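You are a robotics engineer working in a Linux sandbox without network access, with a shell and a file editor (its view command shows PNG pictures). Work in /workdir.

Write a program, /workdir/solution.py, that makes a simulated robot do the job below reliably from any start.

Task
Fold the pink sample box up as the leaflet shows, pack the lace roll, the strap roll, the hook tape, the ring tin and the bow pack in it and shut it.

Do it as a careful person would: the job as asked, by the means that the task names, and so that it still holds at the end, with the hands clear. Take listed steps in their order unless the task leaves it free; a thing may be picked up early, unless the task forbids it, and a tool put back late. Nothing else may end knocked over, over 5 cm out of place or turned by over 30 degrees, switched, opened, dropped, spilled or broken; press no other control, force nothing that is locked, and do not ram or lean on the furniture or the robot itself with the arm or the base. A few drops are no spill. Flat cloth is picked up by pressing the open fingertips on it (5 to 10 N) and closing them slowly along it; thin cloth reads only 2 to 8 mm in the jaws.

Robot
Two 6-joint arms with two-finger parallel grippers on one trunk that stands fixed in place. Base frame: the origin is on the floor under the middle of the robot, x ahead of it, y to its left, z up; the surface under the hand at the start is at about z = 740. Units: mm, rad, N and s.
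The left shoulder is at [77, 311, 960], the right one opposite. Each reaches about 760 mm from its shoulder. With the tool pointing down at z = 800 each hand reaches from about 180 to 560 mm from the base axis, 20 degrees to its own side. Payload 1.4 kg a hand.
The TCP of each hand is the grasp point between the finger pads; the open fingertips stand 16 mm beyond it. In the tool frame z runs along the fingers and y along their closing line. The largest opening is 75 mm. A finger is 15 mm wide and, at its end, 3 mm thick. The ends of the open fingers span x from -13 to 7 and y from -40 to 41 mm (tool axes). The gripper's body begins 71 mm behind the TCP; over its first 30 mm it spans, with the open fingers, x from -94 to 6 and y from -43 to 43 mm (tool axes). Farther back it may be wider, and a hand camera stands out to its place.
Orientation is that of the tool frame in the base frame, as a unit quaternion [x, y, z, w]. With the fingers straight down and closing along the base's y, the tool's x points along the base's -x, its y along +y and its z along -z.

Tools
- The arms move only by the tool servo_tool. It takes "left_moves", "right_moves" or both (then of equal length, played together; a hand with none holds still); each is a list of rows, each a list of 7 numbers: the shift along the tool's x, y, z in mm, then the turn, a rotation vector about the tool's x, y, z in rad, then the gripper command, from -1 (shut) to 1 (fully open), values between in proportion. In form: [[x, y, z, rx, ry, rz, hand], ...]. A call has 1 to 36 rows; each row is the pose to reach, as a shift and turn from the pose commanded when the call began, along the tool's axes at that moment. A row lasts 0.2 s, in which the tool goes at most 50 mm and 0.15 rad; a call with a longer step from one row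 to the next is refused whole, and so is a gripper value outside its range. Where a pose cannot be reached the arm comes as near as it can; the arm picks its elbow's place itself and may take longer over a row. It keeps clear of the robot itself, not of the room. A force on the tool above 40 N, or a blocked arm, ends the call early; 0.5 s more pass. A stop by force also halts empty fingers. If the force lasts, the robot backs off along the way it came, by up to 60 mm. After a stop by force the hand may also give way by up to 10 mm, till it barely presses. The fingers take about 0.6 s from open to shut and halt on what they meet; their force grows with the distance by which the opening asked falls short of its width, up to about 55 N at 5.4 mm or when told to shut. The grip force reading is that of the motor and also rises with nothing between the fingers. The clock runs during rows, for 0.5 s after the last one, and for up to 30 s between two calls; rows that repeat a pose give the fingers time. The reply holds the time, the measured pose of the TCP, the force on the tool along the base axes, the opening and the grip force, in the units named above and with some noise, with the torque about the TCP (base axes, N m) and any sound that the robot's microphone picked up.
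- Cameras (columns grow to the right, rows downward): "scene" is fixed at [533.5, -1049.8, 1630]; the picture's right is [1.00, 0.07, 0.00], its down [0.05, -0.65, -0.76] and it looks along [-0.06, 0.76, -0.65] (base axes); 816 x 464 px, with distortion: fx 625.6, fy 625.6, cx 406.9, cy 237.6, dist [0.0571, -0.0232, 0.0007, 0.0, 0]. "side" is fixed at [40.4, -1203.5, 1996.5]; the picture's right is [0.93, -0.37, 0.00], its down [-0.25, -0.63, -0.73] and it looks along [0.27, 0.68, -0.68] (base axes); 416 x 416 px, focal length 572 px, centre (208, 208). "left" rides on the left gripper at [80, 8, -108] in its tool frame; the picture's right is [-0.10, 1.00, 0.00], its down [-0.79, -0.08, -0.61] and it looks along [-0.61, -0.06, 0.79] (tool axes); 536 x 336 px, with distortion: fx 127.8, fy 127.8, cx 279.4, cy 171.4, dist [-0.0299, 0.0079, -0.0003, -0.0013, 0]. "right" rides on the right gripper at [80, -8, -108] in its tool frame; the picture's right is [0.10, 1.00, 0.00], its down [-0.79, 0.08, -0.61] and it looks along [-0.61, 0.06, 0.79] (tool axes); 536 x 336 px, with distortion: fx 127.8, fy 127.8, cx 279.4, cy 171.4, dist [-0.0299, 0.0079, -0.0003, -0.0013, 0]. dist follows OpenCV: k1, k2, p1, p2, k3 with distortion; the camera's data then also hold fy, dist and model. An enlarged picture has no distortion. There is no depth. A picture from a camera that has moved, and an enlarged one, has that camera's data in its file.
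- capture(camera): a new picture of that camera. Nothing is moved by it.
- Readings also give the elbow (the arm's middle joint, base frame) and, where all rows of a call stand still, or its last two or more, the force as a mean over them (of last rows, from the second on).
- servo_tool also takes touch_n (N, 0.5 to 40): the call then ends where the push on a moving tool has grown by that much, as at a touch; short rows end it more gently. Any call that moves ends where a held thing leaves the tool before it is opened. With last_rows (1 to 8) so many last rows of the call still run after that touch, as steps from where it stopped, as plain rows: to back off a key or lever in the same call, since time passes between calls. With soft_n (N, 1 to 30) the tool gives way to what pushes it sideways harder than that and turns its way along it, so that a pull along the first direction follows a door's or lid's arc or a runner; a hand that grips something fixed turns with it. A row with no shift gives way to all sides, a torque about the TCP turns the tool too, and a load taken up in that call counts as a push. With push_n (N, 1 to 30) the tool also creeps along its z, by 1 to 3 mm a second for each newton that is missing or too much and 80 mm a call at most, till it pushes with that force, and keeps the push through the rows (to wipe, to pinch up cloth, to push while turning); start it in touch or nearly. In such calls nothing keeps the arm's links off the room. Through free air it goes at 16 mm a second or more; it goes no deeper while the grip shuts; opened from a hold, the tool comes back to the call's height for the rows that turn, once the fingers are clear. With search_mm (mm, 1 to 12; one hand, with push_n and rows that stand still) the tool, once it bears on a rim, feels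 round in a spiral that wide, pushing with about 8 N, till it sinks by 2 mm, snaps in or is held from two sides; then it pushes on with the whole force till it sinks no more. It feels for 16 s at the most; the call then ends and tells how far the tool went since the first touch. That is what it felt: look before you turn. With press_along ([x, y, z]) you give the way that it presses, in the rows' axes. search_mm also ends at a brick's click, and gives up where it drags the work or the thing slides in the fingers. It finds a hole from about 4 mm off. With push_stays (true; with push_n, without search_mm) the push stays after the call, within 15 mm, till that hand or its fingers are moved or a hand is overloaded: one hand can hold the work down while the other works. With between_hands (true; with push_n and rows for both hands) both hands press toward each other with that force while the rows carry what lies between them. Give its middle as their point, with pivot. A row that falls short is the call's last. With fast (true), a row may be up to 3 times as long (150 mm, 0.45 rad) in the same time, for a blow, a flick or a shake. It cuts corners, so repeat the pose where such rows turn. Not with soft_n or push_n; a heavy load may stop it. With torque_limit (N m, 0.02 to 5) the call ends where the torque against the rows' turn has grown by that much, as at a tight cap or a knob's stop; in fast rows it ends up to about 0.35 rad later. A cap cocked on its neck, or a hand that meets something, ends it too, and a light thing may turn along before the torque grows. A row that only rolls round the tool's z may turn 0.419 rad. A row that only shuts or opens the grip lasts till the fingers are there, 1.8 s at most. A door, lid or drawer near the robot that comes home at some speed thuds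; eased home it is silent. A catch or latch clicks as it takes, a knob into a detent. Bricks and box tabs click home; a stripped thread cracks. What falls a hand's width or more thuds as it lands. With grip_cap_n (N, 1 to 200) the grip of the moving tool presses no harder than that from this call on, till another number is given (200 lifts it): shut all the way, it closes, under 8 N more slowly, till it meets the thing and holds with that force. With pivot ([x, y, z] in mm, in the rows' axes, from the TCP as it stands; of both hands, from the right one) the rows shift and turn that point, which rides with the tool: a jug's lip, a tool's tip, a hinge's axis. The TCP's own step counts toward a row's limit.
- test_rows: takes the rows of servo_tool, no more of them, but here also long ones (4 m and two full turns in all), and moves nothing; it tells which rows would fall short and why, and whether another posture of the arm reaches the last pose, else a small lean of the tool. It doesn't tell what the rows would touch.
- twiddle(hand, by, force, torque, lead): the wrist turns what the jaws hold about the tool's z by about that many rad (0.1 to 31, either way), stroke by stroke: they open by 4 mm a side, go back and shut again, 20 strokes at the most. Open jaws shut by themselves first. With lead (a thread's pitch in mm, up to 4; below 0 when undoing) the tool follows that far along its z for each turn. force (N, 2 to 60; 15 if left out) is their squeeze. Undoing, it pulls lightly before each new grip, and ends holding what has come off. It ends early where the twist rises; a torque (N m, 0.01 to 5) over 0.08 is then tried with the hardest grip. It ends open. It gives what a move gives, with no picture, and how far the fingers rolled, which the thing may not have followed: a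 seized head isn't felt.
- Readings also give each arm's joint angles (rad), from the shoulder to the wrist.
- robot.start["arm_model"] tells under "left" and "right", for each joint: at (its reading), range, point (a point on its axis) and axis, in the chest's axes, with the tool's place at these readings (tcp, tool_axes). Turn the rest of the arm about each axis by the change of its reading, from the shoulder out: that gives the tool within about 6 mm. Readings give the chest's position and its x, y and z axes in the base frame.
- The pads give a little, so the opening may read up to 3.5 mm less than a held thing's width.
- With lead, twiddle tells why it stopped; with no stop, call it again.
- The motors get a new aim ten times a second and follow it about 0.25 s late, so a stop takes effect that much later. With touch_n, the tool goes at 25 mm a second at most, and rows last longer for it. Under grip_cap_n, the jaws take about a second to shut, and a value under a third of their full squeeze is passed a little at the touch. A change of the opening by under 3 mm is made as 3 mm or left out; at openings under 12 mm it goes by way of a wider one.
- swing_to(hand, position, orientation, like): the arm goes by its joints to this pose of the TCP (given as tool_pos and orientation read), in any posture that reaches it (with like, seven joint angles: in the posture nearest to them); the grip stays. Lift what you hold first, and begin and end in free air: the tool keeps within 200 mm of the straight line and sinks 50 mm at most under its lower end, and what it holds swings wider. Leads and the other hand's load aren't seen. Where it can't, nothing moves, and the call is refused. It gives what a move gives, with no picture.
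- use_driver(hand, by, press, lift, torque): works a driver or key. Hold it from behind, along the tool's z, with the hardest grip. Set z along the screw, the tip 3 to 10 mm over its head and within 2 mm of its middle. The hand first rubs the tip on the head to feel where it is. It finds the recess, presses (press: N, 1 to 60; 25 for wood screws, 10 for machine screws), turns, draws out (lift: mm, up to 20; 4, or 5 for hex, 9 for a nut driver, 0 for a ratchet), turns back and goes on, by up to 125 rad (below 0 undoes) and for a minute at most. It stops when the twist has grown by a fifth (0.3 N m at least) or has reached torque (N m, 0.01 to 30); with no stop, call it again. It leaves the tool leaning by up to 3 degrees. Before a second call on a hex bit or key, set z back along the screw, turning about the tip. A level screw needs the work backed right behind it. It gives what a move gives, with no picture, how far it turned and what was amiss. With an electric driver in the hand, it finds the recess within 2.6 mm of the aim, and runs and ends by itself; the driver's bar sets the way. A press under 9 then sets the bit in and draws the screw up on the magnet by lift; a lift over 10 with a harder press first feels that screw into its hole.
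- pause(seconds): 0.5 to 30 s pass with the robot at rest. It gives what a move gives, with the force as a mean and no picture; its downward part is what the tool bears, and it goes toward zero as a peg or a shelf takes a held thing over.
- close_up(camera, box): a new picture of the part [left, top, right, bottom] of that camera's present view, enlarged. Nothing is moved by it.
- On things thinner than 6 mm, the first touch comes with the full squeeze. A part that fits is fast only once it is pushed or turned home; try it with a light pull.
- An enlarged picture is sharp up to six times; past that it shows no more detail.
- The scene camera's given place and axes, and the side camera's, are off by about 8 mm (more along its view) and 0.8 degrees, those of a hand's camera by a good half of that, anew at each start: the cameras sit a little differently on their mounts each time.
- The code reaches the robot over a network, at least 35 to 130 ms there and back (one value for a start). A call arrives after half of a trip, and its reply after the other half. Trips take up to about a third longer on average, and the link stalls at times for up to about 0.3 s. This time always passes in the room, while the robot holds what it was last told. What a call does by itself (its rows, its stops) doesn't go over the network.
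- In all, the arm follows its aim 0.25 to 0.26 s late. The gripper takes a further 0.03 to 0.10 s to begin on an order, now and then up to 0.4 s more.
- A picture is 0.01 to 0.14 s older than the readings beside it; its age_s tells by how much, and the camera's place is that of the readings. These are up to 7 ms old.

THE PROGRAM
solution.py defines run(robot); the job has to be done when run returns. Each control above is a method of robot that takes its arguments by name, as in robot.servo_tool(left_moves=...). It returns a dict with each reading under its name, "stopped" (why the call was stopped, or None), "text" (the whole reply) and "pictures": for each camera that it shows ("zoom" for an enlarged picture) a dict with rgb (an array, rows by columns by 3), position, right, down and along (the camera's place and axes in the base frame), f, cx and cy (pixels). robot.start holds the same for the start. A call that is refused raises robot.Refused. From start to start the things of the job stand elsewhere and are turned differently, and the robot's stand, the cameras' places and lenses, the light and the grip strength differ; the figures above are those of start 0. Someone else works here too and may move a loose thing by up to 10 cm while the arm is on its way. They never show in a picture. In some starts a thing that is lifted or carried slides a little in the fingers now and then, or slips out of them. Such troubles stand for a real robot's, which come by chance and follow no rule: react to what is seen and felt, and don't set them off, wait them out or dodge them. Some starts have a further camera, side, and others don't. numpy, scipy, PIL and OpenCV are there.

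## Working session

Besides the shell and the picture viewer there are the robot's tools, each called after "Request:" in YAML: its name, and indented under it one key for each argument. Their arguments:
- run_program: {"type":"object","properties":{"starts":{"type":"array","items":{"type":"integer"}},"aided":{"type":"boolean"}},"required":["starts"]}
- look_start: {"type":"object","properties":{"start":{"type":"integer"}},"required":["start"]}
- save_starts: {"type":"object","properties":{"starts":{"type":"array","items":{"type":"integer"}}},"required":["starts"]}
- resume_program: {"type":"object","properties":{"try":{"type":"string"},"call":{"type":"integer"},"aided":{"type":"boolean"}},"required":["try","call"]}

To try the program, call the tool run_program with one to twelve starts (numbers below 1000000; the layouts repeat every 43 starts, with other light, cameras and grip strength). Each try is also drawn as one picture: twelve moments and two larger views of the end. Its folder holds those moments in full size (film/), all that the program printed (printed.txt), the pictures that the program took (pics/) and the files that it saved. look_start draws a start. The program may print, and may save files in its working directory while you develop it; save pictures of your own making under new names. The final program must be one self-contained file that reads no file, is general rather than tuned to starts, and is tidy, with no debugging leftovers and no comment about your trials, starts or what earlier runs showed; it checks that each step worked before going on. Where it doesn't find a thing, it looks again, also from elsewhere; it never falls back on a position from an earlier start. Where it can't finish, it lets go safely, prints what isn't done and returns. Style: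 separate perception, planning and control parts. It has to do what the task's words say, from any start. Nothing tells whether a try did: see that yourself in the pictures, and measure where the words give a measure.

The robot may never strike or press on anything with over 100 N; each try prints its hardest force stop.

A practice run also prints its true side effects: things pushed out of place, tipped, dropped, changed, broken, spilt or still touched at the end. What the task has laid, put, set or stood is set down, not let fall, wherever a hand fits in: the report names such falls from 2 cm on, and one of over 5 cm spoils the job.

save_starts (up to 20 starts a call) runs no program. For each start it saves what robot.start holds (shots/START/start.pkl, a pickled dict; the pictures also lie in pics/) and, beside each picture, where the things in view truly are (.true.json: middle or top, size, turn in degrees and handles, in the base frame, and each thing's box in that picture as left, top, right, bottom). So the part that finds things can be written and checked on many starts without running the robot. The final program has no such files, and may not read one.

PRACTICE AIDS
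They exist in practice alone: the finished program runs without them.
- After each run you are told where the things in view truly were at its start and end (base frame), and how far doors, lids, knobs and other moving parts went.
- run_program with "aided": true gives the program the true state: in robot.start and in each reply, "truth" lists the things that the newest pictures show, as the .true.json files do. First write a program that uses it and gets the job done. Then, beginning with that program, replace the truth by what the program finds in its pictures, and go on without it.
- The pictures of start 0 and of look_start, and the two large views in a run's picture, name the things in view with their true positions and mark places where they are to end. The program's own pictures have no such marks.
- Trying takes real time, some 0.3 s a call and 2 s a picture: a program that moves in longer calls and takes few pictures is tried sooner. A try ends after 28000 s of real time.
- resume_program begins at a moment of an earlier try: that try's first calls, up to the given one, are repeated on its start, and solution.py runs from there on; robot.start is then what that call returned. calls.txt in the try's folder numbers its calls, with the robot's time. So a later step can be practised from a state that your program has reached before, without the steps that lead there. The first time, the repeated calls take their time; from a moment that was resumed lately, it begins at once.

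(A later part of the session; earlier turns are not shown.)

```bash
cd /workdir; cat n/d_control.py n/e_moves.py
```

```text
# ---------------------------------------------------------------------------
# Control: soft arms brought to true poses, with set forces
# ---------------------------------------------------------------------------

class Aim:
    """A true tool pose; the force that the point `tip` is to exert there; the opening to ask for."""

    def __init__(self, tool, width=None, force=None, tip=TIP):
        self.tool, self.width, self.tip = tool, width, np.asarray(tip, float)
        self.force = np.zeros(3) if force is None else force


def aim_tip(axes, point, width=None, force=None, tip=TIP):
    return Aim(pose(axes, point - axes @ tip), width, force, tip)


def shifted_aim(aim, shift):
    return Aim(shifted(aim.tool, shift), aim.width, None, aim.tip)


class Arm:
    def __init__(self, side, start):
        self.side, self.sign = side, 1 if side == "left" else -1
        self.kin = Kinematics(start, side)
        self.mount, self.offsets, self.flex = np.eye(4), np.zeros(6), LINK_FLEX.copy()
        self.eye, self.cast = np.eye(4), np.zeros(2)        # its camera's misplacement and colour cast
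        self.bias = np.zeros(6)
        self.read(start)
        self.resync()
        self.opening = min(75.0, self.width)

    def read(self, reply):
        key = self.side + "_"
        if key + "tool_pos" in reply:
            self.reading = pose(Rotation.from_quat(reply[key + "orientation"]).as_matrix(), reply[key + "tool_pos"])
            self.q = self.kin.solve(self.reading)[0]
            self.force = np.array(reply.get(key + "mean force", reply[key + "ft_force"]))
            self.width, self.squeeze = reply[key + "width"], reply[key + "finger_force"]

    def resync(self):
        """After a stop the robot's commanded pose is the measured one."""
        self.commanded, self.wanted, self.passed = self.reading.copy(), self.q.copy(), self.q.copy()
        self.load, self.play = np.zeros(6), np.zeros(6)
        self.aim = Aim(self.true())

    def pose_at(self, q, load=0):
        """Where the tool truly is at these joint readings."""
        return self.mount @ self.kin.forward(q + self.offsets + self.flex * (self.kin.gravity(q) - load))

    def true(self):
        return self.pose_at(self.q, self.load)

    def joints(self, tool):
        """The joint readings at which the tool truly has this pose, and their margin."""
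        q, margin = self.kin.solve(inverse(self.mount) @ tool)
        q = q - self.offsets
        q = q - self.flex * self.kin.gravity(q)
        return q, np.minimum(margin, self.kin.margin(q))

    def pushing(self, q, tip, force):
        """The joints to command so that the tip exerts a force at these joints, and the torques of that force."""
        T, points, axes = self.kin.chain(q)
        torques = np.sum(np.cross(axes, carry(T, tip)[..., None, :] - points) * force[..., None, :], -1) / 1000
        return q + torques * (1 / STIFFNESS + self.flex), torques

    def row(self, q, opening):
        """The row for these joints, led through the backlash, and the pose that it commands."""
        self.play = np.clip(self.play + 2 * (q - self.passed), -BACKLASH, BACKLASH)
        self.passed = q
        T = self.kin.forward(q + self.play)
        step = inverse(self.commanded) @ T
        return [*map(float, step[:3, 3]), *map(float, rotvec(step[:3, :3])), float(np.clip(opening / 37.5 - 1, -1, 1))], T


class Rig:
    """Both arms of the robot."""

    def __init__(self, robot):
        self.robot = robot
        self.arms = Arm("left", robot.start), Arm("right", robot.start)
        self.clicks = 0

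    def other(self, arm):
        return self.arms[arm is self.arms[0]]

    def call(self, name, **arguments):
        reply = getattr(self.robot, name)(**arguments)
        for arm in self.arms:
            arm.read(reply)
        self.clicks += sum(line.count("click") for line in reply["text"].splitlines() if line.startswith("heard"))
        return reply

    def move(self, paths, step=30, turn=0.12, hold=0, swing=False, **options):
        """Lead arms through aims, straight or (swing) by their joints."""
        step, turn = min(step, 38), min(turn, 0.125)
        tracks = {arm: [(arm.wanted, arm.opening)] for arm in paths}
        for aims in zip(*paths.values()):
            legs = {}
            for arm, aim in zip(paths, aims):
                start, opening = tracks[arm][-1]
                end = start
                if aim.tool is not None:
                    arm.goal = arm.joints(aim.tool)[0]
                    end, arm.load = arm.pushing(arm.goal, aim.tip, aim.force)
                    end, arm.aim = end + arm.bias, aim
                legs[arm] = start, end, opening if aim.width is None else aim.width
            count = max(self.rows_needed(arm, *legs[arm][:2], step, turn, swing) for arm in paths)
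            for arm, (start, end, opening) in legs.items():
                tracks[arm] += [(q, opening) for q in self.leg(arm, start, end, count, swing)]
        tracks = {arm: track[1:] + track[-1:] * hold for arm, track in tracks.items()}
        for first in range(0, len(next(iter(tracks.values()))), 36):
            rows = {arm: [arm.row(*point) for point in track[first:first + 36]] for arm, track in tracks.items()}
            reply = self.call("servo_tool", **{arm.side + "_moves": [r[0] for r in rows[arm]] for arm in paths}, **options)
            for arm in paths:
                arm.commanded = rows[arm][-1][1]
                arm.wanted, arm.opening = tracks[arm][first + len(rows[arm]) - 1]
            if reply["stopped"] or "out of reach" in reply["text"]:
                for arm in paths:
                    arm.resync()
                raise Trouble("a move ended early: %s" % (reply["stopped"] or "out of reach"))

    @staticmethod
    def leg(arm, start, end, count, swing):
        shares = np.arange(1, count) / count
        if swing:
            return [start + t * (end - start) for t in shares] + [end]
        A, B = arm.kin.forward(start), arm.kin.forward(end)
        return [arm.kin.solve(between(A, B, t))[0] for t in shares] + [end]

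    def rows_needed(self, arm, start, end, step, turn, swing):
        probes = 6 if swing else 1
        poses = [arm.kin.forward(q) for q in [start] + self.leg(arm, start, end, probes, swing)]
        strides = [inverse(A) @ B for A, B in zip(poses, poses[1:])]
        need = max(max(length(D[:3, 3]) / step, length(rotvec(D[:3, :3])) / turn) for D in strides)
        return max(1, int(np.ceil(need * probes)))

    def settle(self, arm, tolerance=0.8):
        """In free air: trim the command until the tool rests on its aim."""
        for _ in range(3):
            miss = inverse(arm.aim.tool) @ arm.true()
            if length(miss[:3, 3]) + 50 * length(rotvec(miss[:3, :3])) < tolerance:
                return
            arm.bias = np.clip(arm.bias + 0.7 * (arm.goal - arm.q), -0.04, 0.04)
            self.move({arm: [Aim(arm.aim.tool, tip=arm.aim.tip)]}, hold=2)

    def grip(self, arm, width, hold=0, **options):
        self.move({arm: [Aim(None, width)]}, hold=hold, **options)

    def shift(self, arm, vector, **options):
        """Take the force off the tool, then move it without turning."""
        shares = (0, 1) if arm.aim.force.any() else (1,)
        self.move({arm: [Aim(shifted(arm.aim.tool, share * vector), tip=arm.aim.tip) for share in shares]}, **options)

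    def wait(self, seconds):
        self.call("pause", seconds=seconds)



# ---------------------------------------------------------------------------
# Planning: the moves, each in many variants. A move has an arm, a dislike,
# and stages by which it is judged.
# ---------------------------------------------------------------------------

def crease_of(carton, name, along=0.0):
    """A point of a panel's crease, and the way out from it while the panel lies flat."""
    panel = PANELS[name]
    T = carton.frame(panel.parent)
    return apply(T, panel.crease + panel.axis * (panel.edge @ panel.axis + along)), T[:3, :3] @ panel.out


def peak_for(rest):
    """How far a crease has to be bent so that it springs back to this angle."""
    return rest / 0.66 + 14


class Straddle:
    """One hand across a crease: one finger stands on the parent panel, the other lifts the edge."""

    TILT = 32
    LEANS = -12, -6, 0, 6, 12

    def __init__(self, arm, name, side, lean, along, press=22):
        self.arm, self.name, self.side, self.lean, self.along = arm, name, side, lean, along
        self.effort = 1.3 if name == "lid flap" else 1.08 if "wing" in name else 1      # short, wide panels are stiffer
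        self.press = press * self.effort
        self.panels = (name, "inner wall") if name == "wall top" else (name,)
        self.depth = sum(PANELS[panel].depth for panel in self.panels)
        self.dislike = abs(lean) / 60 + (lean / 24) ** 2 + abs(along) / 300 + (22 - press) / 8

    def rest(self, carton):
        return sum(carton.folds[panel] for panel in self.panels)

    def axes(self, out, tilt):
        return frame(out * sind(tilt) - Z * cosd(tilt), y=(out * cosd(tilt) + Z * sind(tilt)) * self.side) \
            @ rot(self.lean * DEG * Y)

    def stand(self, carton, tilt, inset, height, width, press=0, ask=None):
        """The inner fingertip `inset` inside the crease and `height` over the card."""
        crease, out = crease_of(carton, self.name, self.along)
        axes = self.axes(out, tilt)
        tip = np.array([5 * np.clip(-10 * axes[2, 0], -1, 1), -self.side * width / 2, 16])
        return aim_tip(axes, crease - out * inset + Z * (CARD / 2 + height), ask, -Z * press, tip)

    def clasp(self, carton, angle, radius, ask=None):
        """The fingers flat on both faces of the panel, their tips `radius` from the crease."""
        crease, out = crease_of(carton, self.name, self.along)
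        return aim_tip(self.axes(out, angle - 90), crease + radius * (out * cosd(angle) + Z * sind(angle)), ask)

    def inset(self, rest):
        return min(68 - self.depth * cosd(rest), 0.7 * self.depth)

    def span(self, rest, tilt):
        """The opening at which the edge stays where it met the outer finger."""
        inset = self.inset(rest)
        rise = min(0.85, (max(0, self.depth * sind(rest) - 2) + inset * sind(tilt)) / self.depth)
        return self.depth * np.sqrt(1 - rise ** 2) + inset * cosd(tilt)

    def opening(self, inset, angle):
        """The opening at which the fully tilted hand has the panel at this angle."""
        beyond = (angle - 90 - self.TILT) * DEG
        if beyond < 0:
            return inset * cosd(self.TILT) - self.depth * np.sin(beyond) + CARD / 2
        return inset * (cosd(self.TILT) - sind(self.TILT) * np.tan(beyond)) + CARD / 2 / np.cos(beyond)

    def stances(self, carton, inset, steps):
        touch = self.panels + (PANELS[self.name].parent,)
        return [Stage(self.stand(carton, tilt, inset, 0, width, self.press), carton, touch, width) for tilt, width in steps]

    def stages(self, carton):
        return self.stances(carton, self.inset(self.rest(carton)), ((-2, 75), (self.TILT, 45), (self.TILT, 25)))

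    @classmethod
    def need(cls, arms, carton, name):
        reach = 25 if "wing" in name or name == "wall top" else 56
        return Need(carton, [cls(arm, name, side, lean, along * reach, press) for arm in arms for side in (1, -1)
                             for lean in cls.LEANS for along in (-1, -0.5, 0, 0.5, 1) for press in (22, 19.5)])


class Overfold(Straddle):
    """The same grip from farther inside: the outer fingertip passes over the crease and presses the panel down."""

    LEANS = -24, -16, -8, 0, 8, 16, 24

    def inset(self, rest):
        return min(69 - self.depth * cosd(rest), 48 if "wing" in self.name else 52)

    def stages(self, carton):
        return self.stances(carton, self.inset(self.rest(carton)), ((10, 75), (self.TILT, 28)))


class Clasp:
    """A standing panel between the fingers: to draw the box to a place by it, or to bend it back."""

    def __init__(self, grip, ends):
        self.arm, self.grip, self.ends = grip.arm, grip, ends
        self.dislike = abs(grip.lean) / 60 + abs(grip.along) / 150

    def aim(self, carton, height=0, ask=None):
        return shifted_aim(self.grip.clasp(carton, carton.folds[self.grip.name], 17, ask), Z * height)

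    def stages(self, carton):
        return [Stage(self.aim(state), state, (self.grip.name,), 30) for state in self.ends]

    @classmethod
    def need(cls, arms, names, states):
        return Need(states[0], [cls(Straddle(arm, name, side, lean, along), states) for arm in arms for name in names
                                for side in (1, -1) for lean in range(-30, 31, 10) for along in (-30, 0, 30)])


class Hold:
    """Fingertips pressed on a panel that lies on the table: both if the hand stands level, else shut."""

    def __init__(self, arm, spot, turn, lean, press, tilt=0, places=()):
        self.arm, self.spot, self.turn, self.lean, self.tilt, self.press = arm, spot, turn, lean, tilt, press
        self.width, self.places = 0 if tilt else 60, places
        self.dislike = np.hypot(lean, tilt) / 60 + 0.2 * bool(tilt)

    def aim(self, carton, height=0, pressing=False):
        axes = carton.place[:3, :3] @ frame(-Z, x=heading(self.turn * DEG)) @ rot([self.tilt * DEG, self.lean * DEG, 0])
        tip = np.array([5 * np.clip(-10 * axes[2, 0], -1, 1), -3 * np.sign(axes[2, 1]) * bool(self.tilt), 16])
        return aim_tip(axes, apply(carton.place, [*self.spot, CARD + height]), self.width, -Z * self.press * pressing, tip)

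    def stages(self, carton):
        flat = [name for name in ("base", "front wall", "wall top", "inner wall", "back wall", "lid") if abs(carton.folds[name]) < 10]
        return [Stage(self.aim(state, 0, True), state, flat) for state in [carton] + [carton.placed(p) for p in self.places]]

    @classmethod
    def options(cls, arms, spots, press, tilts=(0,), places=()):
        return [cls(arm, spot, turn, lean, press, tilt, places) for arm in arms for spot in spots for turn in range(0, 360, 30)
                for lean in (-24, -12, 0, 12, 24) for tilt in tilts]


def roles(arms, carton, direction):
    """The arm on the side to which this direction of the box points, and the other one."""
    return arms[::-1] if (carton.place[:3, :3] @ direction)[1] < 0 else arms


class Roll:
    """An ear taken from above between the fingers and turned about its crease."""

    def __init__(self, arm, name, side, lean, first):
        self.arm, self.name, self.side, self.lean, self.first = arm, name, side, lean, first
        self.last = 154 if "back" in name else 143
        self.dislike = abs(lean) / 50 + (first / 40 if first < 30 else 0)

    def aim(self, carton, angle, height=0, ask=None):
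        panel = PANELS[self.name]
        T = carton.folded({self.name: angle, panel.parent: 88 if angle > 30 else 94}).frame(self.name)
        up = X * np.sign(panel.edge[0])
        axes = frame(-up, x=panel.out * self.side) @ rot(self.lean * DEG * Y)
        point = panel.crease + up * 125 + panel.out * (34 + 6 * self.side)
        return aim_tip(T[:3, :3] @ axes, apply(T, point) + Z * height, ask)

    def stages(self, carton):
        touch = (self.name, PANELS[self.name].parent)
        return [Stage(self.aim(carton, a), carton.folded({self.name: a}), touch, 20) for a in (self.first, self.last, 70)]

    @classmethod
    def need(cls, arms, carton, name):
        rest = carton.folds[name]
        rolls = [cls(arm, name, side, lean, first) for arm in arms for side in (1, -1) for lean in range(-24, 25, 8)
                 for first in ((0, 10, 20) if rest < 15 else (rest,))]
        spots = [(x, y) for x in (-40, 40) for y in (-150, -110, -40, 40, 160, 240)]
        return Need(carton, rolls, Hold.options(arms, spots, 12))


class RollOver:
    """The leading fingertip lifts the front strip by its edge, stands the wall up and rolls the rest in."""

    # inset from the crease, height, tilt, opening, push inward, push down, wall's fold, fold of the two top creases
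    LIFT = [(-108, 4, -25, 0, 0, 0, 0, 25), (-95, 3, -25, 0, 0, 0, 0, 25), (-81, 3, -25, 0, 3, 0, 0, 28),
            (-76, 13, -25, 0, 4, -1.5, 4, 36), (-68, 24, -25, 0, 4, -2, 10, 40), (-48, 46, -25, 0, 4.5, -1.5, 30, 45),
            (-33, 57, -25, 0, 4.5, 0, 45, 45), (-18, 63, -25, 0, 4.5, 1, 60, 45), (0, 65, -25, 0, 5, 2.5, 75, 45),
            (18, 62, -24, 0, 5, 4, 90, 52)]
    ROLL = [(24, 58, -20, 44, 1.5, 7, 90, 66), (25, 47, -18, 44, 1, 10, 90, 95), (23, 41, -12, 28, 0, 10, 90, 112),
            (21, 27, -5, 25, 0, 9, 90, 140), (20, 12, 0, 23, 0, 5, 90, 160), (20, 8, 0, 23, 0, 3, 90, 160)]
    PANELS = "front wall", "wall top", "inner wall", "left front ear", "right front ear"

    def __init__(self, arm, side, lean, along):
        self.arm, self.grip = arm, Straddle(arm, "front wall", side, lean, along)
        self.dislike = self.grip.dislike + abs(along) / 100

    def aim(self, carton, step, ask=None):
        inset, height, tilt, width, inward, down = step[:6]
        aim = self.grip.stand(carton, tilt, inset, height - CARD, width, ask=width if ask is None else ask)
        aim.force = inward * carton.place[:3, 1] - down * Z
        return aim

    def stages(self, carton):
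        return [Stage(self.aim(carton, step), carton.folded({"front wall": step[6], "wall top": step[7] / 2, "inner wall": step[7] / 2}),
                      self.PANELS) for step in self.LIFT[2::3] + self.LIFT[-1:]]

    @classmethod
    def need(cls, arms, carton):
        arm, helper = roles(arms, carton, -Y)
        return Need(carton, [cls(arm, side, lean, along) for side in (1, -1) for lean in range(-24, 25, 8) for along in (-20, 0, 20)],
                    Hold.options([helper], list(itertools.product((-20, 0, 20), (20, 35))), 20, (-25, 0, 25)))


class WingLift:
    """A standing wing lightly between the fingers, in which it may swivel, carried up along the lid's arc."""

    TOP = 56

    def __init__(self, arm, name, side, lean, follow):
        self.arm, self.follow = arm, follow
        self.grip = Straddle(arm, name, side, lean, 20 * PANELS[name].axis[1])
        self.dislike = abs(lean) / 60 + (1 - follow) / 2

    @staticmethod
    def raised(carton, angle):
        return carton.folded({"back wall": 0.75 * angle, "lid": 0.25 * angle})

    def aim(self, carton, angle, ask=None):
        flat = self.raised(carton, 0)
        clasp = self.grip.clasp(flat, carton.folds[self.grip.name], 15)
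        T = self.raised(carton, angle).frame("lid")
        tool = T @ inverse(flat.frame("lid")) @ clasp.tool
        swivel = about(carton.place[:3, 0], apply(tool, [0, 0, 6]), -(1 - self.follow) * angle * DEG)
        return Aim(swivel @ tool, ask, T[:3, 2] * min(1.5, angle / 25))

    def stages(self, carton):
        return [Stage(self.aim(carton, a), self.raised(carton, a), (self.grip.name,), 20) for a in (0, self.TOP / 2, self.TOP)]

    @classmethod
    def need(cls, arms, carton):
        arm, helper = roles(arms, carton, Y)
        return Need(carton, [cls(arm, name, side, lean, follow) for name in ("right lid wing", "left lid wing") for side in (1, -1)
                             for lean in (-20, -10, 0, 10, 20) for follow in (0.2, 0.5, 0.8)],
                    Hold.options([helper], list(itertools.product((-30, 0, 30), (10, 40))), 12, (-20, 0, 20)))


class LidPush:
    """Fingertips under the lid's front corner, then on its outer face ever nearer to the hinge."""

    # back wall's fold, lid's fold, the tip's distance from the hinge (0: under the corner), tilt, push, extra push down
    RAISE = [(10, 2, 0, -30, 0.3, 0), (23, 6, 0, -30, 0.8, 0), (35, 8, 0, -30, 1, 0), (48, 11, 131, -30, 1.3, 0),
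             (65, 12, 122, -30, 1.5, 0.3), (80, 12, 92, -30, 2, 1), (90, 13, 62, -30, 3, 1.5), (90, 22, 48, -28, 4, 1.5)]
    SHUT = [(90, 40, 48, -30, 3.5, 1), (90, 54, 49, -32, 3, 0)]

    def __init__(self, arm, side, lean, along, shutting):
        self.arm, self.grip = arm, Straddle(arm, "back wall", side, lean, along)
        self.steps, self.width = (self.RAISE + self.SHUT, 36) if shutting else (self.RAISE, 0)
        self.dislike = abs(lean) / 60 + abs(along) / 100

    @staticmethod
    def state(carton, step):
        return carton.folded({"back wall": step[0], "lid": step[1]})

    def aim(self, carton, step):
        distance, tilt, push, down = step[2:]
        T, out, lid = self.state(carton, step).frame("lid"), carton.place[:3, 1], PANELS["lid"]
        point = apply(T, [self.grip.along, lid.crease[1] + (distance or lid.depth), 0])
        if not distance:
            point = point + 22 * (out * sind(tilt) - Z * cosd(tilt))
        tip = [0, -(self.width / 2 + 3) * self.grip.side, 16]
        return aim_tip(self.grip.axes(out, tilt), point, self.width, push * T[:3, 2] - down * Z, tip)

    def stance(self, carton, lid, press, brace=0):
        """Both fingertips on the lid: the rear one, near the hinge, holds the box; the front one sets the lid's angle."""
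        point = apply(self.state(carton, (90, lid)).frame("lid"), [self.grip.along, PANELS["lid"].crease[1] + 9, 0])
        force = -press * Z - brace * carton.place[:3, 1]
        return aim_tip(self.grip.axes(carton.place[:3, 1], lid - 90), point, 36, force, [0, 19.5 * self.grip.side, 16])

    def from_rest(self, carton):
        """The steps from where the lid rests now."""
        wall, lid = carton.folds["back wall"], carton.folds["lid"]
        first = (wall, lid, 0 if wall + lid < 60 else 131, -30, 0, 0)
        return [first] + [step for step in self.steps if step[0] + step[1] > wall + lid + 8]

    def stages(self, carton):
        steps, touch = self.from_rest(carton), ("lid", "lid flap", "back wall")
        stages = [Stage(self.aim(carton, step), self.state(carton, step), touch) for step in steps[::-2] + steps[:1]]
        if self.width:
            stages.append(Stage(self.stance(carton, 92, 22), self.state(carton, (90, 90)), NAMES))
        return stages

    @classmethod
    def need(cls, arms, carton, shutting):
        arm, helper = roles(arms, carton, Y)
        variants = list(itertools.product((1, -1), range(-24, 25, 8), (-1, 0, 1)))
        helpers = [Tuck(helper, side, lean, 30 * along) for side, lean, along in variants] if shutting else \
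            Hold.options([helper], list(itertools.product((-20, 0, 20), (-20, 0))), 16, (-25, 0, 25))
        return Need(carton, [cls(arm, side, lean, 25 * along, shutting) for side, lean, along in variants], helpers)


class Tuck:
    """Shut fingers that first bear on the front wall's top, then push the flap in behind it."""

    def __init__(self, arm, side, lean, along):
        self.arm, self.roll = arm, RollOver(arm, side, lean, along)
        self.dislike = self.roll.dislike

    def aim(self, carton, height=0, pressing=False):
        return self.roll.aim(carton, (3, 48 + height, -22, 0, 3 * pressing, 13 * pressing))

    def push(self, carton, lid, flap, force=0, away=0):
        T, grip = carton.folded({"back wall": 90, "lid": lid, "lid flap": flap}).frame("lid flap"), self.roll.grip
        point = apply(T, [-grip.along, PANELS["lid flap"].crease[1] + 25, -away])
        return aim_tip(grip.axes(-carton.place[:3, 1], -38), point, 0, force * carton.place[:3, 1], [0, -3 * grip.side, 16])

    def stages(self, carton):
        touch = RollOver.PANELS + ("lid flap",)
        return [Stage(aim, carton, touch) for aim in (self.aim(carton, 0, True), self.push(carton, 77, 102, 5))]


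class Grasp:
    """The fingers round a thing that stands at some place: to pick it up there, or to set it down."""

    def __init__(self, arm, thing, place, turn, lean, play):
        self.arm, self.thing, self.place, self.turn, self.lean = arm, thing, place, turn, lean
        self.span = thing.size[int(turn % 180 == 0)]
        self.width = min(75, self.span + play)
        self.kind = arm, lean, self.span        # what has to stay the same while the thing is held
        self.dislike = abs(lean) / 80 + 0.5 * (self.span > 56) + 0.3 * (10 < play < 20)

    def aim(self, height=0, ask=None, place=None):
        place = self.place if place is None else place
        axes = place[:3, :3] @ frame(-Z, x=heading(self.turn * DEG)) @ rot(self.lean * DEG * Y)
        return aim_tip(axes, place[:3, 3] + Z * (10.5 + 6 * abs(sind(self.lean)) + height), ask, tip=np.array([-1, 0, 9]))

    def stages(self, carton):
        return [Stage(self.aim(height), carton, ("base",), self.width) for height in (0, 14, 55)]

    @classmethod
    def need(cls, arms, carton, thing, place, plays):
        return Need(carton, [cls(arm, thing, place, turn, lean, play) for arm in arms
                             for turn in range(0, 360, 20 if thing.is_round else 90) for lean in range(-36, 25, 12) for play in plays])


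def lies_inside(carton, thing):
    """Whether a thing is in the box and leaves room for the lid's wings and flap."""
    x, y = apply(inverse(carton.place), thing.corners()).T[:2]
    return np.abs(x).max() < 93 and -66 < y.min() and y.max() < 79


def slots(carton, thing, things, anywhere):
    """Free places in the box, each with its dislike: the middle for the smallest thing, the corners for the others."""
    smallest = thing.radius == min(other.radius for other in things)
    spots = [(x, y, 1.0 * smallest) for x in (-55, 55) for y in (-33, 33)] + [(0, 0, 1.5 * (not smallest))]
    if anywhere:
        spots = [(x, y, 1.5 - np.hypot(x, y) / 60) for x in range(-60, 61, 20) for y in range(-36, 37, 18)]
    places = [(carton.place @ level(x, y + 2, CARD, yaw), dislike + yaw / 4) for x, y, dislike in spots
              for yaw in ([0] if thing.is_round else [0, np.pi / 2])]
    return [(place, dislike) for place, dislike in places
            if all(other.gaps(np.pad(thing.corners(place), ((0, 0), (0, 1)))).min() > 4
                   and length(other.place[:2, 3] - place[:2, 3]) > 40 for other in things if other.packed)]


def free_spots(planner, thing, sweep):
    """Places on the table for a thing, out of the box's way and within easy reach, each with its dislike."""
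    room = planner.room
    spots = plane_grid(np.arange(max(room.near_edge + 55, 260), 650, 30), np.arange(room.ends[0] + 55, room.ends[1] - 60, 30),
                       room.height).reshape(-1, 3)
    balls = np.c_[spots, np.full(len(spots), thing.radius)]
    berth = planner.berth(spots, thing.radius, sweep)
    free = (berth > 8) & (room.thing_gaps(balls, [thing]) > 32) & (room.leaflet_gaps(balls) > 70)
    stretch = np.hypot(spots[:, 0] - 60, np.abs(spots[:, 1]) - 300)
    dislikes = length(spots - thing.place[:3, 3]) / 400 + np.maximum(0, 70 - berth) / 60 + np.maximum(0, stretch - 440) / 100
    return [(level(*spots[i], yaw), dislikes[i]) for i in np.flatnonzero(free)[np.argsort(dislikes[free])[:8]]
            for yaw in ([0] if thing.is_round else np.arange(4) * np.pi / 4)]
```

```bash
cd /workdir; cat n/e_plan.py
```

```text
# ---------------------------------------------------------------------------
# Planning: the choice among hand poses, and ways between them
# ---------------------------------------------------------------------------

MAX_LEAD = 135          # how far a command may lie beyond the tool before the arm counts as blocked
UNFIT = 10              # a cost from which on a move is not made


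def trunk_gap(balls):
    """Distance of a hand from the trunk and the plate that carries the shoulders."""
    hand = balls[..., :len(GUARD_BALLS) + 2, :]
    return np.min(length(np.maximum(np.abs(hand[..., :3] - [30, 0, 620]) - [120, 420, 305], 0)) - hand[..., 3], -1)


def mutual_gap(first, second):
    """The least distance from each set of balls in `first` (..., ball, 4) to the set `second`."""
    a, b = first[..., :3], second[:, :3]
    squares = np.sum(a * a, -1)[..., None] + np.sum(b * b, -1) - 2 * a @ b.T
    return np.min(np.min(np.sqrt(np.maximum(squares, 0)) - second[:, 3], -1) - first[..., 3], -1)


def shortfall(value, enough, least):
    """0 from `enough` up, 1 at `least`, and steeply more below that."""
    lack = np.maximum(0.0, (enough - value) / (enough - least))
    return lack ** 2 + 10 * lack * (lack > 1)


def arms_flaw(first, second):
    return 2 * shortfall(mutual_gap(first, second), 50, 12)


class Stage:
    """An aim, the box as it is at that moment, and the panels that the fingers may touch."""

    def __init__(self, aim, carton, touching=(), width=None):
        self.aim, self.carton, self.touching = aim, carton, touching
        self.width = aim.width if width is None else width


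class Sketch:
    """Stages as arrays, with how near each brings the hand to the card."""

    def __init__(self, stages):
        self.tools, self.tips, self.forces = (np.array([getattr(s.aim, key) for s in stages]) for key in ("tool", "tip", "force"))
        self.frames = np.array([stage.carton.frames for stage in stages])
        self.hands = hand_balls([stage.width for stage in stages])
        balls = np.concatenate([carry(self.tools[:, None], self.hands[..., :3]), self.hands[..., 3:]], -1)
        gaps, fingers = card_gaps(self.frames, balls), len(FINGER_BALLS)
        touched = np.array([[name in stage.touching for name in NAMES] for stage in stages])
        self.card = np.maximum(shortfall(gaps[..., fingers:].min((1, 2)), 20, 2),
                               shortfall((gaps[..., :fingers].min(2) + 1000 * touched).min(1), 8, 1))


class Need:
    """The variants of a move for one hand, and perhaps of a helping move for the other, in one state of the box."""

    def __init__(self, carton, moves, helpers=()):
        self.place = carton.place
        self.moves, self.helpers = (self.sketched(group, carton) for group in (moves, helpers))

    @staticmethod
    def sketched(moves, carton):
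        groups = {arm: list(group) for arm, group in itertools.groupby(moves, lambda move: move.arm)}
        return {arm: (group, Sketch([stage for move in group for stage in move.stages(carton)])) for arm, group in groups.items()}


def parking(arm):
    return pose(frame([0.25, 0, -1], x=-X), [250, 420 * arm.sign, 970])


def lookouts(arm):
    """Poses from which the hand's camera overlooks the table."""
    return [pose(frame([lean, 0, -1], x=-X), [x, y * arm.sign, z])
            for x, y, z, lean in ((300, 230, 1030, 0.1), (390, 270, 1020, 0.6), (390, 150, 990, 0.3), (370, 420, 1000, 0.4))]


class Planner:
    FLAWS = "reach", "lead", "card", "table", "support", "furniture", "things", "trunk", "arms"

    def __init__(self, room, arms):
        self.room, self.arms = room, arms

    def other(self, arm):
        return self.arms[arm is self.arms[0]]

    @staticmethod
    def envelope(arm):
        """The arm's guard envelope where it is, and where it is commanded to be."""
        return arm.kin.balls(np.array([arm.q, arm.wanted]), GUARD_BALLS).reshape(-1, 4)

    def flaws(self, arm, sketch, other=None, spare=(), motion=np.eye(4)):
        """For each stage (moved along with the box) a row of its FLAWS, and the arm's guard envelope there."""
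        room, fingers, links = self.room, len(FINGER_BALLS), len(LINK_BALLS)
        tools, forces = motion @ sketch.tools, sketch.forces @ motion[:3, :3].T
        rest, margin = arm.joints(tools)
        flaws, guards = np.zeros((len(tools), len(self.FLAWS))), np.zeros((len(tools), 2 * (len(GUARD_BALLS) + links), 4))
        flaws[:, 0] = shortfall(margin, 0.3, 0.02)
        some = margin > -0.02
        if some.any():
            tools, forces, tips, rest = tools[some], forces[some], sketch.tips[some], rest[some]
            ordered = arm.pushing(rest, tips, forces)[0]
            lead = length(arm.kin.forward(ordered)[:, :3, 3] - arm.kin.forward(rest)[:, :3, 3])
            balls = arm.kin.balls(arm.kin.solve(tools)[0], sketch.hands[some])
            envelopes = [arm.kin.balls(q, GUARD_BALLS) for q in (rest, ordered)]
            guards[some] = np.concatenate(envelopes, 1)
            flaws[some, 1:] = np.stack([
                1.5 * shortfall(-lead, -70, -MAX_LEAD) + shortfall(arm.kin.margin(ordered), 0.1, 0.01) * (lead > 1),
                sketch.card[some] + shortfall(card_gaps(motion @ sketch.frames[some], balls[:, -links:]).min((1, 2)), 20, 2),
                shortfall(np.min(balls[:, fingers:, 2] - balls[:, fingers:, 3], 1) - room.height, 25, 6),
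                shortfall(carry(tools, tips)[:, 0] - room.near_edge, 25, 8) * (forces[:, 2] < -8),
                shortfall(np.minimum(room.leaflet_gaps(balls), room.shelf_gaps(balls)).min(1), 30, 8),
                shortfall(room.thing_gaps(balls, spare).min(1), 12, 2),
                shortfall(np.minimum(*map(trunk_gap, envelopes)), 45, 15),
                0 * lead if other is None else arms_flaw(guards[some], other)], 1)
        return flaws, guards

    def rate(self, arm, moves, sketch, *more):
        """(cost, move, guard envelope, flaws) for the variants of a move, cheapest first."""
        flaws, guards = self.flaws(arm, sketch, *more)
        worst = flaws.reshape(len(moves), -1, len(self.FLAWS)).max(1)
        return sorted(((move.dislike + row.sum(), move, swept, row)
                       for move, row, swept in zip(moves, worst, guards.reshape(len(moves), -1, 4))), key=lambda entry: entry[0])

    def alone(self, need, spare=(), motion=np.eye(4)):
        """The variants of a move for one hand, rated with the other one parked."""
        rated = []
        for arm, group in need.moves.items():
            idle = self.other(arm)
            rated += self.rate(arm, *group, idle.kin.balls(idle.joints(parking(idle))[0], GUARD_BALLS), spare, motion)
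        return sorted(rated, key=lambda entry: entry[0])

    def meet(self, need, spare=(), place=None):
        """The least cost at which a need is met (with the box at another place), and the move and helper for it."""
        motion = np.eye(4) if place is None else place @ inverse(need.place)
        if not need.helpers:
            return *self.alone(need, spare, motion)[0][:2], None
        best = UNFIT, None, None
        for arm, group in need.moves.items():
            moves = [entry for entry in self.rate(arm, *group, None, spare, motion) if entry[0] < best[0]]
            if moves:
                helpers = self.rate(self.other(arm), *need.helpers[self.other(arm)], None, spare, motion)[:200]
                costs, guards = (np.array([entry[k] for entry in helpers]) for k in (0, 2))
                for cost, move, swept, _ in moves:
                    count = np.searchsorted(costs, best[0] - cost)
                    totals = cost + costs[:count] + arms_flaw(guards[:count], swept)
                    if count and totals.min() < best[0]:
                        best = totals.min(), move, helpers[totals.argmin()][1]
        return best

    def grasps(self, carton, thing, places):
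        """The least cost of taking a thing to one of some places (each with its dislike), and the two grasps for it."""
        picks, best = {}, (UNFIT, None, None)
        for cost, grasp, _, _ in self.alone(Grasp.need(self.arms, carton, thing, thing.place, (24, 14)), [thing]):
            picks.setdefault(grasp.kind, (cost, grasp))
        least = min(cost for cost, _ in picks.values())
        arms = [arm for arm in self.arms if any(cost < UNFIT and grasp.arm is arm for cost, grasp in picks.values())]
        for place, dislike in sorted(places, key=lambda entry: entry[1]):
            if least + dislike < best[0]:
                for cost, grasp, _, _ in self.alone(Grasp.need(arms, carton, thing, place, (9,)), [thing]):
                    if dislike + cost + picks[grasp.kind][0] < best[0]:
                        best = dislike + cost + picks[grasp.kind][0], picks[grasp.kind][1], grasp
        return best

    # -- where to work on the box --

    def sweep(self, carton, place):
        """The box on its way to a place."""
        return [carton.placed(between(carton.place, place, share)) for share in np.linspace(0, 1, 7)]

    def berth(self, centres, radius, sweep):
        """How much room things at these places have to spare beside the box, on its way and at its end."""
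        balls = np.c_[centres[:, :2], np.full(len(centres), self.room.height + 10), np.full(len(centres), radius)]
        gaps = card_gaps(np.array([carton.frames for carton in sweep]), balls).min(1)
        return np.minimum(gaps[1:].min(0) - 14, gaps[-1] - 40)

    def in_the_way(self, sweep):
        return [thing for thing in self.room.loose_things if self.berth(thing.place[None, :3, 3], thing.radius, sweep)[0] < 0]

    def overhang(self, place):
        return self.room.near_edge - Carton(place).corners("base")[:, 0].min()

    def best_place(self, carton, needs, on_table, may_turn):
        """Where the first need is met and, as far as can be, the later ones; the things that are in the way there."""
        x, y, yaw = *carton.place[:2, 3], yaw_of(carton.place)
        side = 1 if np.cos(yaw) < 0 else -1
        yaws = (90 + side * (90 + np.arange(-40, 41, 10))) * DEG if may_turn else [yaw]
        places = [level(x, side * y, self.room.height, yaw) for x in range(350, 531, 20) for y in (0, 40, 80, 130) for yaw in yaws]
        candidates = []
        for place in [carton.place] + places:
            sweep = self.sweep(carton, place)
            rims = np.array([np.c_[edge_points(step), np.zeros(len(EDGES))] for step in sweep])
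            gaps = self.room.leaflet_gaps(rims).min(1)
            effort = 0 if place is carton.place else 0.8 + length(place[:2, 3] - [x, y]) / 300 + abs(wrapped(yaw_of(place) - yaw)) / 2
            if effort and (gaps[-1] < 20 or gaps.min() < min(15, gaps[0] - 1) or place[0, 3] < self.room.near_edge + 70):
                continue
            if not (on_table and self.overhang(place) > (-12 if effort else 0)):
                things = self.in_the_way(sweep)
                candidates.append((effort + 0.4 * len(things), place, things))
        best = np.inf, None, None
        for cost, place, things in sorted(candidates, key=lambda candidate: candidate[0]):
            for index, need in enumerate(needs):
                if cost < best[0]:
                    more = self.meet(need, things, place)[0]
                    cost += 0.6 * min(more, 3.5) if index else 1.5 * more if more < UNFIT else np.inf
            if cost < best[0]:
                best = cost, place, things
        return best[1:]

    # -- ways through the air --

    def raised(self, arm, tool, height):
        """Joints within reach that have the fingertips about this high over the table, or higher."""
        lift = max(0, self.room.height + height - apply(tool, TIP)[2])
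        return np.clip(arm.joints(shifted(tool, Z * lift))[0], arm.kin.range[:, 0] + 0.03, arm.kin.range[:, 1] - 0.03)

    def ways(self, arm, start, goal, height):
        """Joint waypoints from over one pose to over another, each way with its dislike."""
        first, last = self.raised(arm, start, height), self.raised(arm, goal, height)
        yield 0, [first, last]
        middle = arm.pose_at((first + last) / 2)
        aside = cross(Z, unit(goal[:3, 3] - start[:3, 3] + 1e-3 * Y))
        for shift in (90, -90, 170, -170):
            yield abs(shift) / 600, [first, self.raised(arm, shifted(middle, aside * shift), height), last]
        yield 0.2, [first, np.r_[first[:5], last[5]], last]
        yield 0.3, [first, np.r_[last[:5], first[5]], last]
        yield 0.5, [first] + [np.r_[q[0], -0.1, 1.3, 1.2, np.pi / 2, q[5]] for q in (first, last)] + [last]

    def route(self, arm, goal, carton, load=None):
        """The best way to over a pose, clear of the box, the room and the other arm. A load is carried low."""
        best, least, other = None, np.inf, self.envelope(self.other(arm))
        rim = None if load is None else apply(inverse(arm.aim.tool), load.corners())
        for height in (85, 130, 200, 270) if load is None else (25, 50, 70, 130, 180, 225):
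            for cost, way in self.ways(arm, arm.aim.tool, goal, height):
                cost += height / (500 if load is None else 150)
                if cost > least:
                    continue
                tools = arm.pose_at(np.vstack([np.linspace(a, b, 3 + int(25 * np.abs(b - a).max())) for a, b in zip(way, way[1:])]))
                stages = [Stage(Aim(tool), carton, width=75 if load is None else arm.width) for tool in tools]
                cost += self.flaws(arm, Sketch(stages), other, [load])[0].max(0)[1:].sum()
                low = carry(tools, TIP)[:, 2].min() - self.room.height
                if load is None:
                    cost += shortfall(low, 70, 45)
                else:
                    balls = np.pad(carry(tools[:, None], rim), ((0, 0), (0, 0), (0, 1)))
                    gap = min(card_gaps(carton.frames, balls).min(), self.room.thing_gaps(balls, [load]).min(),
                              self.room.leaflet_gaps(balls).min(), balls[..., 2].min() - self.room.height)
                    cost += shortfall(gap, 16, 8) + 1.5 * (balls[..., 0].mean(1).min() < self.room.near_edge + 5)
                if cost < least:
                    best, least = way, cost
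        return best, least

    def sighting_poses(self, camera, blank, count):
        """Varied poses from which a hand's camera sees much of the blank's outline, the highest first."""
        arm, random, tools = camera.arm, np.random.default_rng(0), []
        for _ in range(900):
            down = -Z + np.r_[random.uniform(-0.65, 0.65, 2), 0]
            point = [random.uniform(300, 560), arm.sign * random.uniform(-100, 280), self.room.height + random.uniform(75, 150)]
            tool = aim_tip(frame(down, x=heading(random.uniform(-np.pi, np.pi))), np.array(point)).tool
            if camera.put(tool).in_clear_field(edge_points(blank)).mean() > 0.4:
                tools.append(tool)
        flaws = self.flaws(arm, Sketch([Stage(Aim(tool), blank, width=75) for tool in tools]), self.envelope(self.other(arm)))[0]
        tools = np.array(tools)[flaws.sum(1) < 0.1]
        joints, chosen = arm.joints(tools)[0], [int(tools[:, 2, 3].argmax())]
        apart = length((joints[:, None] - joints) * [1.5, 1.5, 1.5, 1, 1, 0.4])
        while len(chosen) < count:
            chosen.append(int(apart[chosen].min(0).argmax()))
        order = [chosen.pop(0)]
        while chosen:
            order.append(chosen.pop(int(apart[order[-1], chosen].argmin())))
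        return tools[order]
```

```bash
cd /workdir; grep -v ' blank . True' runs/057_start8/log.txt | cut -c1-190
```

```text
18/14s  room True 271.64230418457953 [-475.   717.5] 667.6423041845795 [-87 324] [[-0.01, -0.02], [-0.02, -0.02]]
66/112s  room True 264.51455520526645 [-475.  715.] 662.5145552052664 [-90 324] [[-0.01, -0.02], [-0.02, -0.02]]
66/112s  things lace [-3.8 -4.5] 0.55; strap [ 1.1 -4.5] 0.76; hook [-0.6  1.7] 0.87; ring [-0.7  1.4] 0.76; bow [-2.  -0.3] 1 0.87
66/112s == state: bending up the left side
66/112s >> raise_panel Straddle(l name=left side side=-1 lean=0 along=0) 55 128 cost 0.0
69/122s  see l  0.90/137/0.05 (427 173 17)  | err [-0.9  2.1 -0.1] 0.0  0.0s
78/136s  see l  0.88/91/0.03 (425 170 17)  | err [-0.6  0.4  0.3] -0.4  0.1s
88/152s  see l  0.89/89/0.03 (421 168 17)  | err [-0.1  0.   0.1] -0.6  0.1s
97/165s  see l  0.90/92/0.03 (419 169 17) ls=3 | err [0.7 1.9 0.1] -0.6 ls:+3 0.1s
99/167s == state: bending up the left side
99/167s >> raise_panel Straddle(l name=left side side=-1 lean=0 along=0) 55 128 cost 0.0
101/168s  see l  0.90/140/0.05 (418 169 17)  | err [-0.4  2.5 -0.1] -0.6 ls:+2 0.0s
112/185s  see l  0.90/90/0.03 (415 165 16)  | err [0.3 0.5 0.2] 0.0 ls:+2 0.1s
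119/197s  see l  0.91/90/0.03 (411 164 16)  | err [0.7 1.2 0.2] -0.2 ls:+3 0.1s
125/206s  see l  0.91/91/0.03 (408 164 16)  | err [0.6 2.4 0.1] -0.2 ls:+3 0.1s
127/208s == state: bending up the left side
127/208s >> raise_panel Straddle(l name=left side side=-1 lean=0 along=-28.0) 55 128 cost 0.2
129/209s  see l  0.92/119/0.05 (406 164 16)  | err [-1.2  2.3 -0.4] -0.4 ls:+3 0.0s
140/225s  see l  0.98/84/0.03 (404 162 15)  | err [-0.1  1.4  0.2] -0.8 ls:+3 0.1s
150/241s  see l  0.99/84/0.03 (400 160 15)  | err [0.  1.2 0.1] -0.1 ls:+3 0.1s
160/256s  see l  0.98/86/0.03 (398 158 15)  | err [0.2 0.8 0.1] -0.4 ls:+3 0.1s
162/258s == state: bending up the left side
162/258s >> raise_panel Straddle(l name=left side side=-1 lean=0 along=-56) 55 128 cost 0.4
164/259s  see l  0.98/99/0.04 (397 160 15)  | err [-1.2  2.2 -0.3] -0.4 ls:+3 0.0s
175/276s  see l  0.99/74/0.02 (395 158 14) ls=8 | err [0.2 1.  0.2] -0.8 ls:+3 0.1s
183/289s  see l  0.99/80/0.02 (398 159 15) ls=15 | err [-0.3  1.3  0.5] -1.2 ls:-2 0.1s
190/300s NOTE ['stopped in row 7 (left hand): the force on the tool passed its limit at 40 N (the readings are from after the stop); the commanded pose is now the measured one']
190/300s TROUBLE a move ended early: stopped in row 7 (left hand): the force on the tool passed its limit at 40 N (the readings are from after the stop); the commanded pose is now the measur
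206/315s  see l  1.01/198/0.01 (401 159 16)  | err [-0.9 -0.9  0.2] -0.4 ls:-3 0.1s
206/315s  see r  1.00/228/0.03 (402 157 15)  | err [ 0.2 -2.3  0.2] -0.8 ls:-2 0.1s
206/315s  things lace roll - 0.19; strap [ 1.1 -2.5] 0.77; hook [-0.6  1.7] 0.87; ring [1.3 3.4] 0.73; bow [-1.   0.7] 1 0.86
215/320s  see l  1.01/132/0.04 (401 160 16)  | err [-0.7  0.5 -0.4] -0.2 ls:-2 0.0s
215/320s  see r  0.99/111/0.04 (402 157 16)  | err [-0.4 -2.4 -0.2] -0.4 ls:-2 0.0s
215/320s  things lace [-2.8 -4.5] 0.55; strap [ 1.1 -2.5] 0.77; hook [-0.6  1.7] 0.87; ring [-0.7  2.4] 0.77; bow [-2.   0.7] -1 0.87
215/320s == state: bending up the left side
215/320s >> raise_panel Straddle(l name=left side side=-1 lean=0 along=-56) 55 128 cost 0.2
219/328s  see l  0.99/93/0.04 (401 161 15)  | err [-1.5  1.6  0.1] -0.7 ls:-2 0.0s
232/349s  see l  1.00/77/0.02 (408 165 17) ls=29 | err [-0.9  1.4  0.3] 0.0 ls:+2 0.1s
243/369s  see l  1.00/83/0.03 (409 165 17) ls=60 | err [0.8 0.9 0.1] -0.3  0.1s
243/369s   reached peak 128
245/371s == state: creasing the left side
245/371s >> overfold Overfold(l name=left side side=-1 lean=0 along=0) 88 cost 0.0
247/373s  see l  1.00/123/0.03 (407 166 17)  | err [-0.8  2.  -0.2] -0.1  0.0s
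259/396s  see l  1.01/83/0.02 (407 166 17) ls=78 | err [-0.7  2.5 -0. ] 0.1  0.1s
267/413s  see l  1.00/84/0.02 (409 166 17) ls=80 | err [ 1.   2.6 -0.3] -0.0 ls:-2 0.1s
272/424s NOTE ['stopped in row 10 (left hand): the held thing left the tool; the commanded pose is now the measured one']
272/424s TROUBLE a move ended early: stopped in row 10 (left hand): the held thing left the tool; the commanded pose is now the measured one [(15.6, array([-3.9, -1.4, 19.9])), (75.0, array(
289/440s  see l  1.00/218/0.02 (421 168 19) ls=76 | err [-2.3 -2.8 -0.2] -1.0 ls:-7 0.1s
289/440s  see r  1.01/259/0.04 (422 169 19)  | err [-1.5 -2.2 -0. ] -0.7 ls:-8 0.1s
289/440s  things lace roll - 0.18; strap [ 0.1 -3.5] 0.76; hook [-0.6  2.7] 0.87; ring [0.3 3.4] 0.72; bow [-1.   1.7] 1 0.86
298/445s  see l  0.96/147/0.04 (425 172 20) ls=80 | err [ 2.4  1.4 -1.5] -0.7 ls:-4 0.1s
298/445s  see r  0.98/141/0.08 (424 168 19)  | err [ 1.  -2.4 -0. ] -1.0  0.0s
298/445s  things lace roll - 0.28; strap [ 0.1 -3.5] 0.76; hook [-0.6  2.7] 0.87; ring [-0.7  2.4] 0.76; bow [-2.  -0.3] 1 0.86
307/451s  see l  1.01/186/0.02 (423 171 19) ls=83 | err [-0.2 -0.2 -0.1] -0.9  0.1s
307/451s  see r  0.97/196/0.04 (423 169 20)  | err [-0.4 -2.3  0.2] -0.6 ls:+2 0.1s
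307/451s  things lace [-11.8  -7.5] 0.39; strap [ 0.1 -3.5] 0.76; hook [-1.6  0.7] 0.89; ring [-0.7  1.4] 0.82; bow [-2.  -0.3] 1 0.86
307/451s == state: bending up the right side
307/451s >> raise_panel Straddle(l name=right side side=1 lean=6 along=0) 55 128 cost 1.1
311/460s  see l  0.90/131/0.05 (425 174 19)  | err [ 1.7  2.8 -0.2] -0.8  0.1s
325/481s  see l  0.87/97/0.06 (428 175 20)  | err [ 0.9  3.6 -0. ] -0.5 rs:-2 0.1s
330/489s NOTE ["left hand out of reach, approached as far as the arm can: row 10 (row 10: the arm can't take that pose from this posture; short by 9.0 mm and 0.0 rad)"]
330/489s TROUBLE a move ended early: out of reach [(74.6, array([-0.9, -0.1, 16.5])), (75.0, array([1.7, 0.3, 0.6]))]
347/505s  see l  1.01/206/0.03 (429 167 20)  | err [-0.6 -3.1  0.2] -0.6  0.1s
347/505s  see r  1.01/226/0.04 (430 167 20)  | err [-0.3 -3.   0. ] -0.5 llw:+2 0.1s
347/505s  things lace roll - 0.19; strap [ 0.1 -4.5] 0.75; hook [-0.6  1.7] 0.88; ring [1.3 3.4] 0.72; bow [-1.   0.7] -1 0.86
356/510s  see l  1.01/167/0.03 (430 171 20)  | err [-0.1  0.6 -0.5] -0.4 llw:+2 0.1s
356/510s  see r  0.99/147/0.09 (431 168 19)  | err [ 0.5 -2.4 -0.2] -0.7 llw:+2 0.2s
356/510s  things lace roll - 0.19; strap [-1.9 -3.5] 0.75; hook [-0.6  1.7] 0.88; ring [-0.7  2.4] 0.76; bow [-2.  -0.3] 1 0.87
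365/516s  see l  1.01/181/0.02 (429 169 20)  | err [-0.9 -0.8  0. ] -0.6  0.1s
365/516s  see r  0.96/189/0.04 (429 169 20)  | err [-0.8 -1.5  0.1] -0.5 ls:+2 0.1s
365/516s  things lace roll - 0.20; strap [-1.9 -3.5] 0.75; hook [-1.6  1.7] 0.89; ring [-0.7  1.4] 0.82; bow [-2.  -0.3] 1 0.87
374/525s  see l  1.01/211/0.01 (431 169 20)  | err [ 0.5 -1.4  0.2] -0.6  0.1s
374/525s  see r  0.94/158/0.08 (430 169 20)  | err [ 0.4 -0.6  0.2] -0.6  0.1s
374/525s  things lace roll - 0.21; strap [ 0.1 -2.5] 0.88; hook [-1.6  1.7] 0.89; ring [-0.7  1.4] 0.82; bow [-1.   2.7] 1 0.88
374/525s FAILED bending up the right side Trouble('the lace roll is not in sight')
374/525s == state: bending up the right side
```

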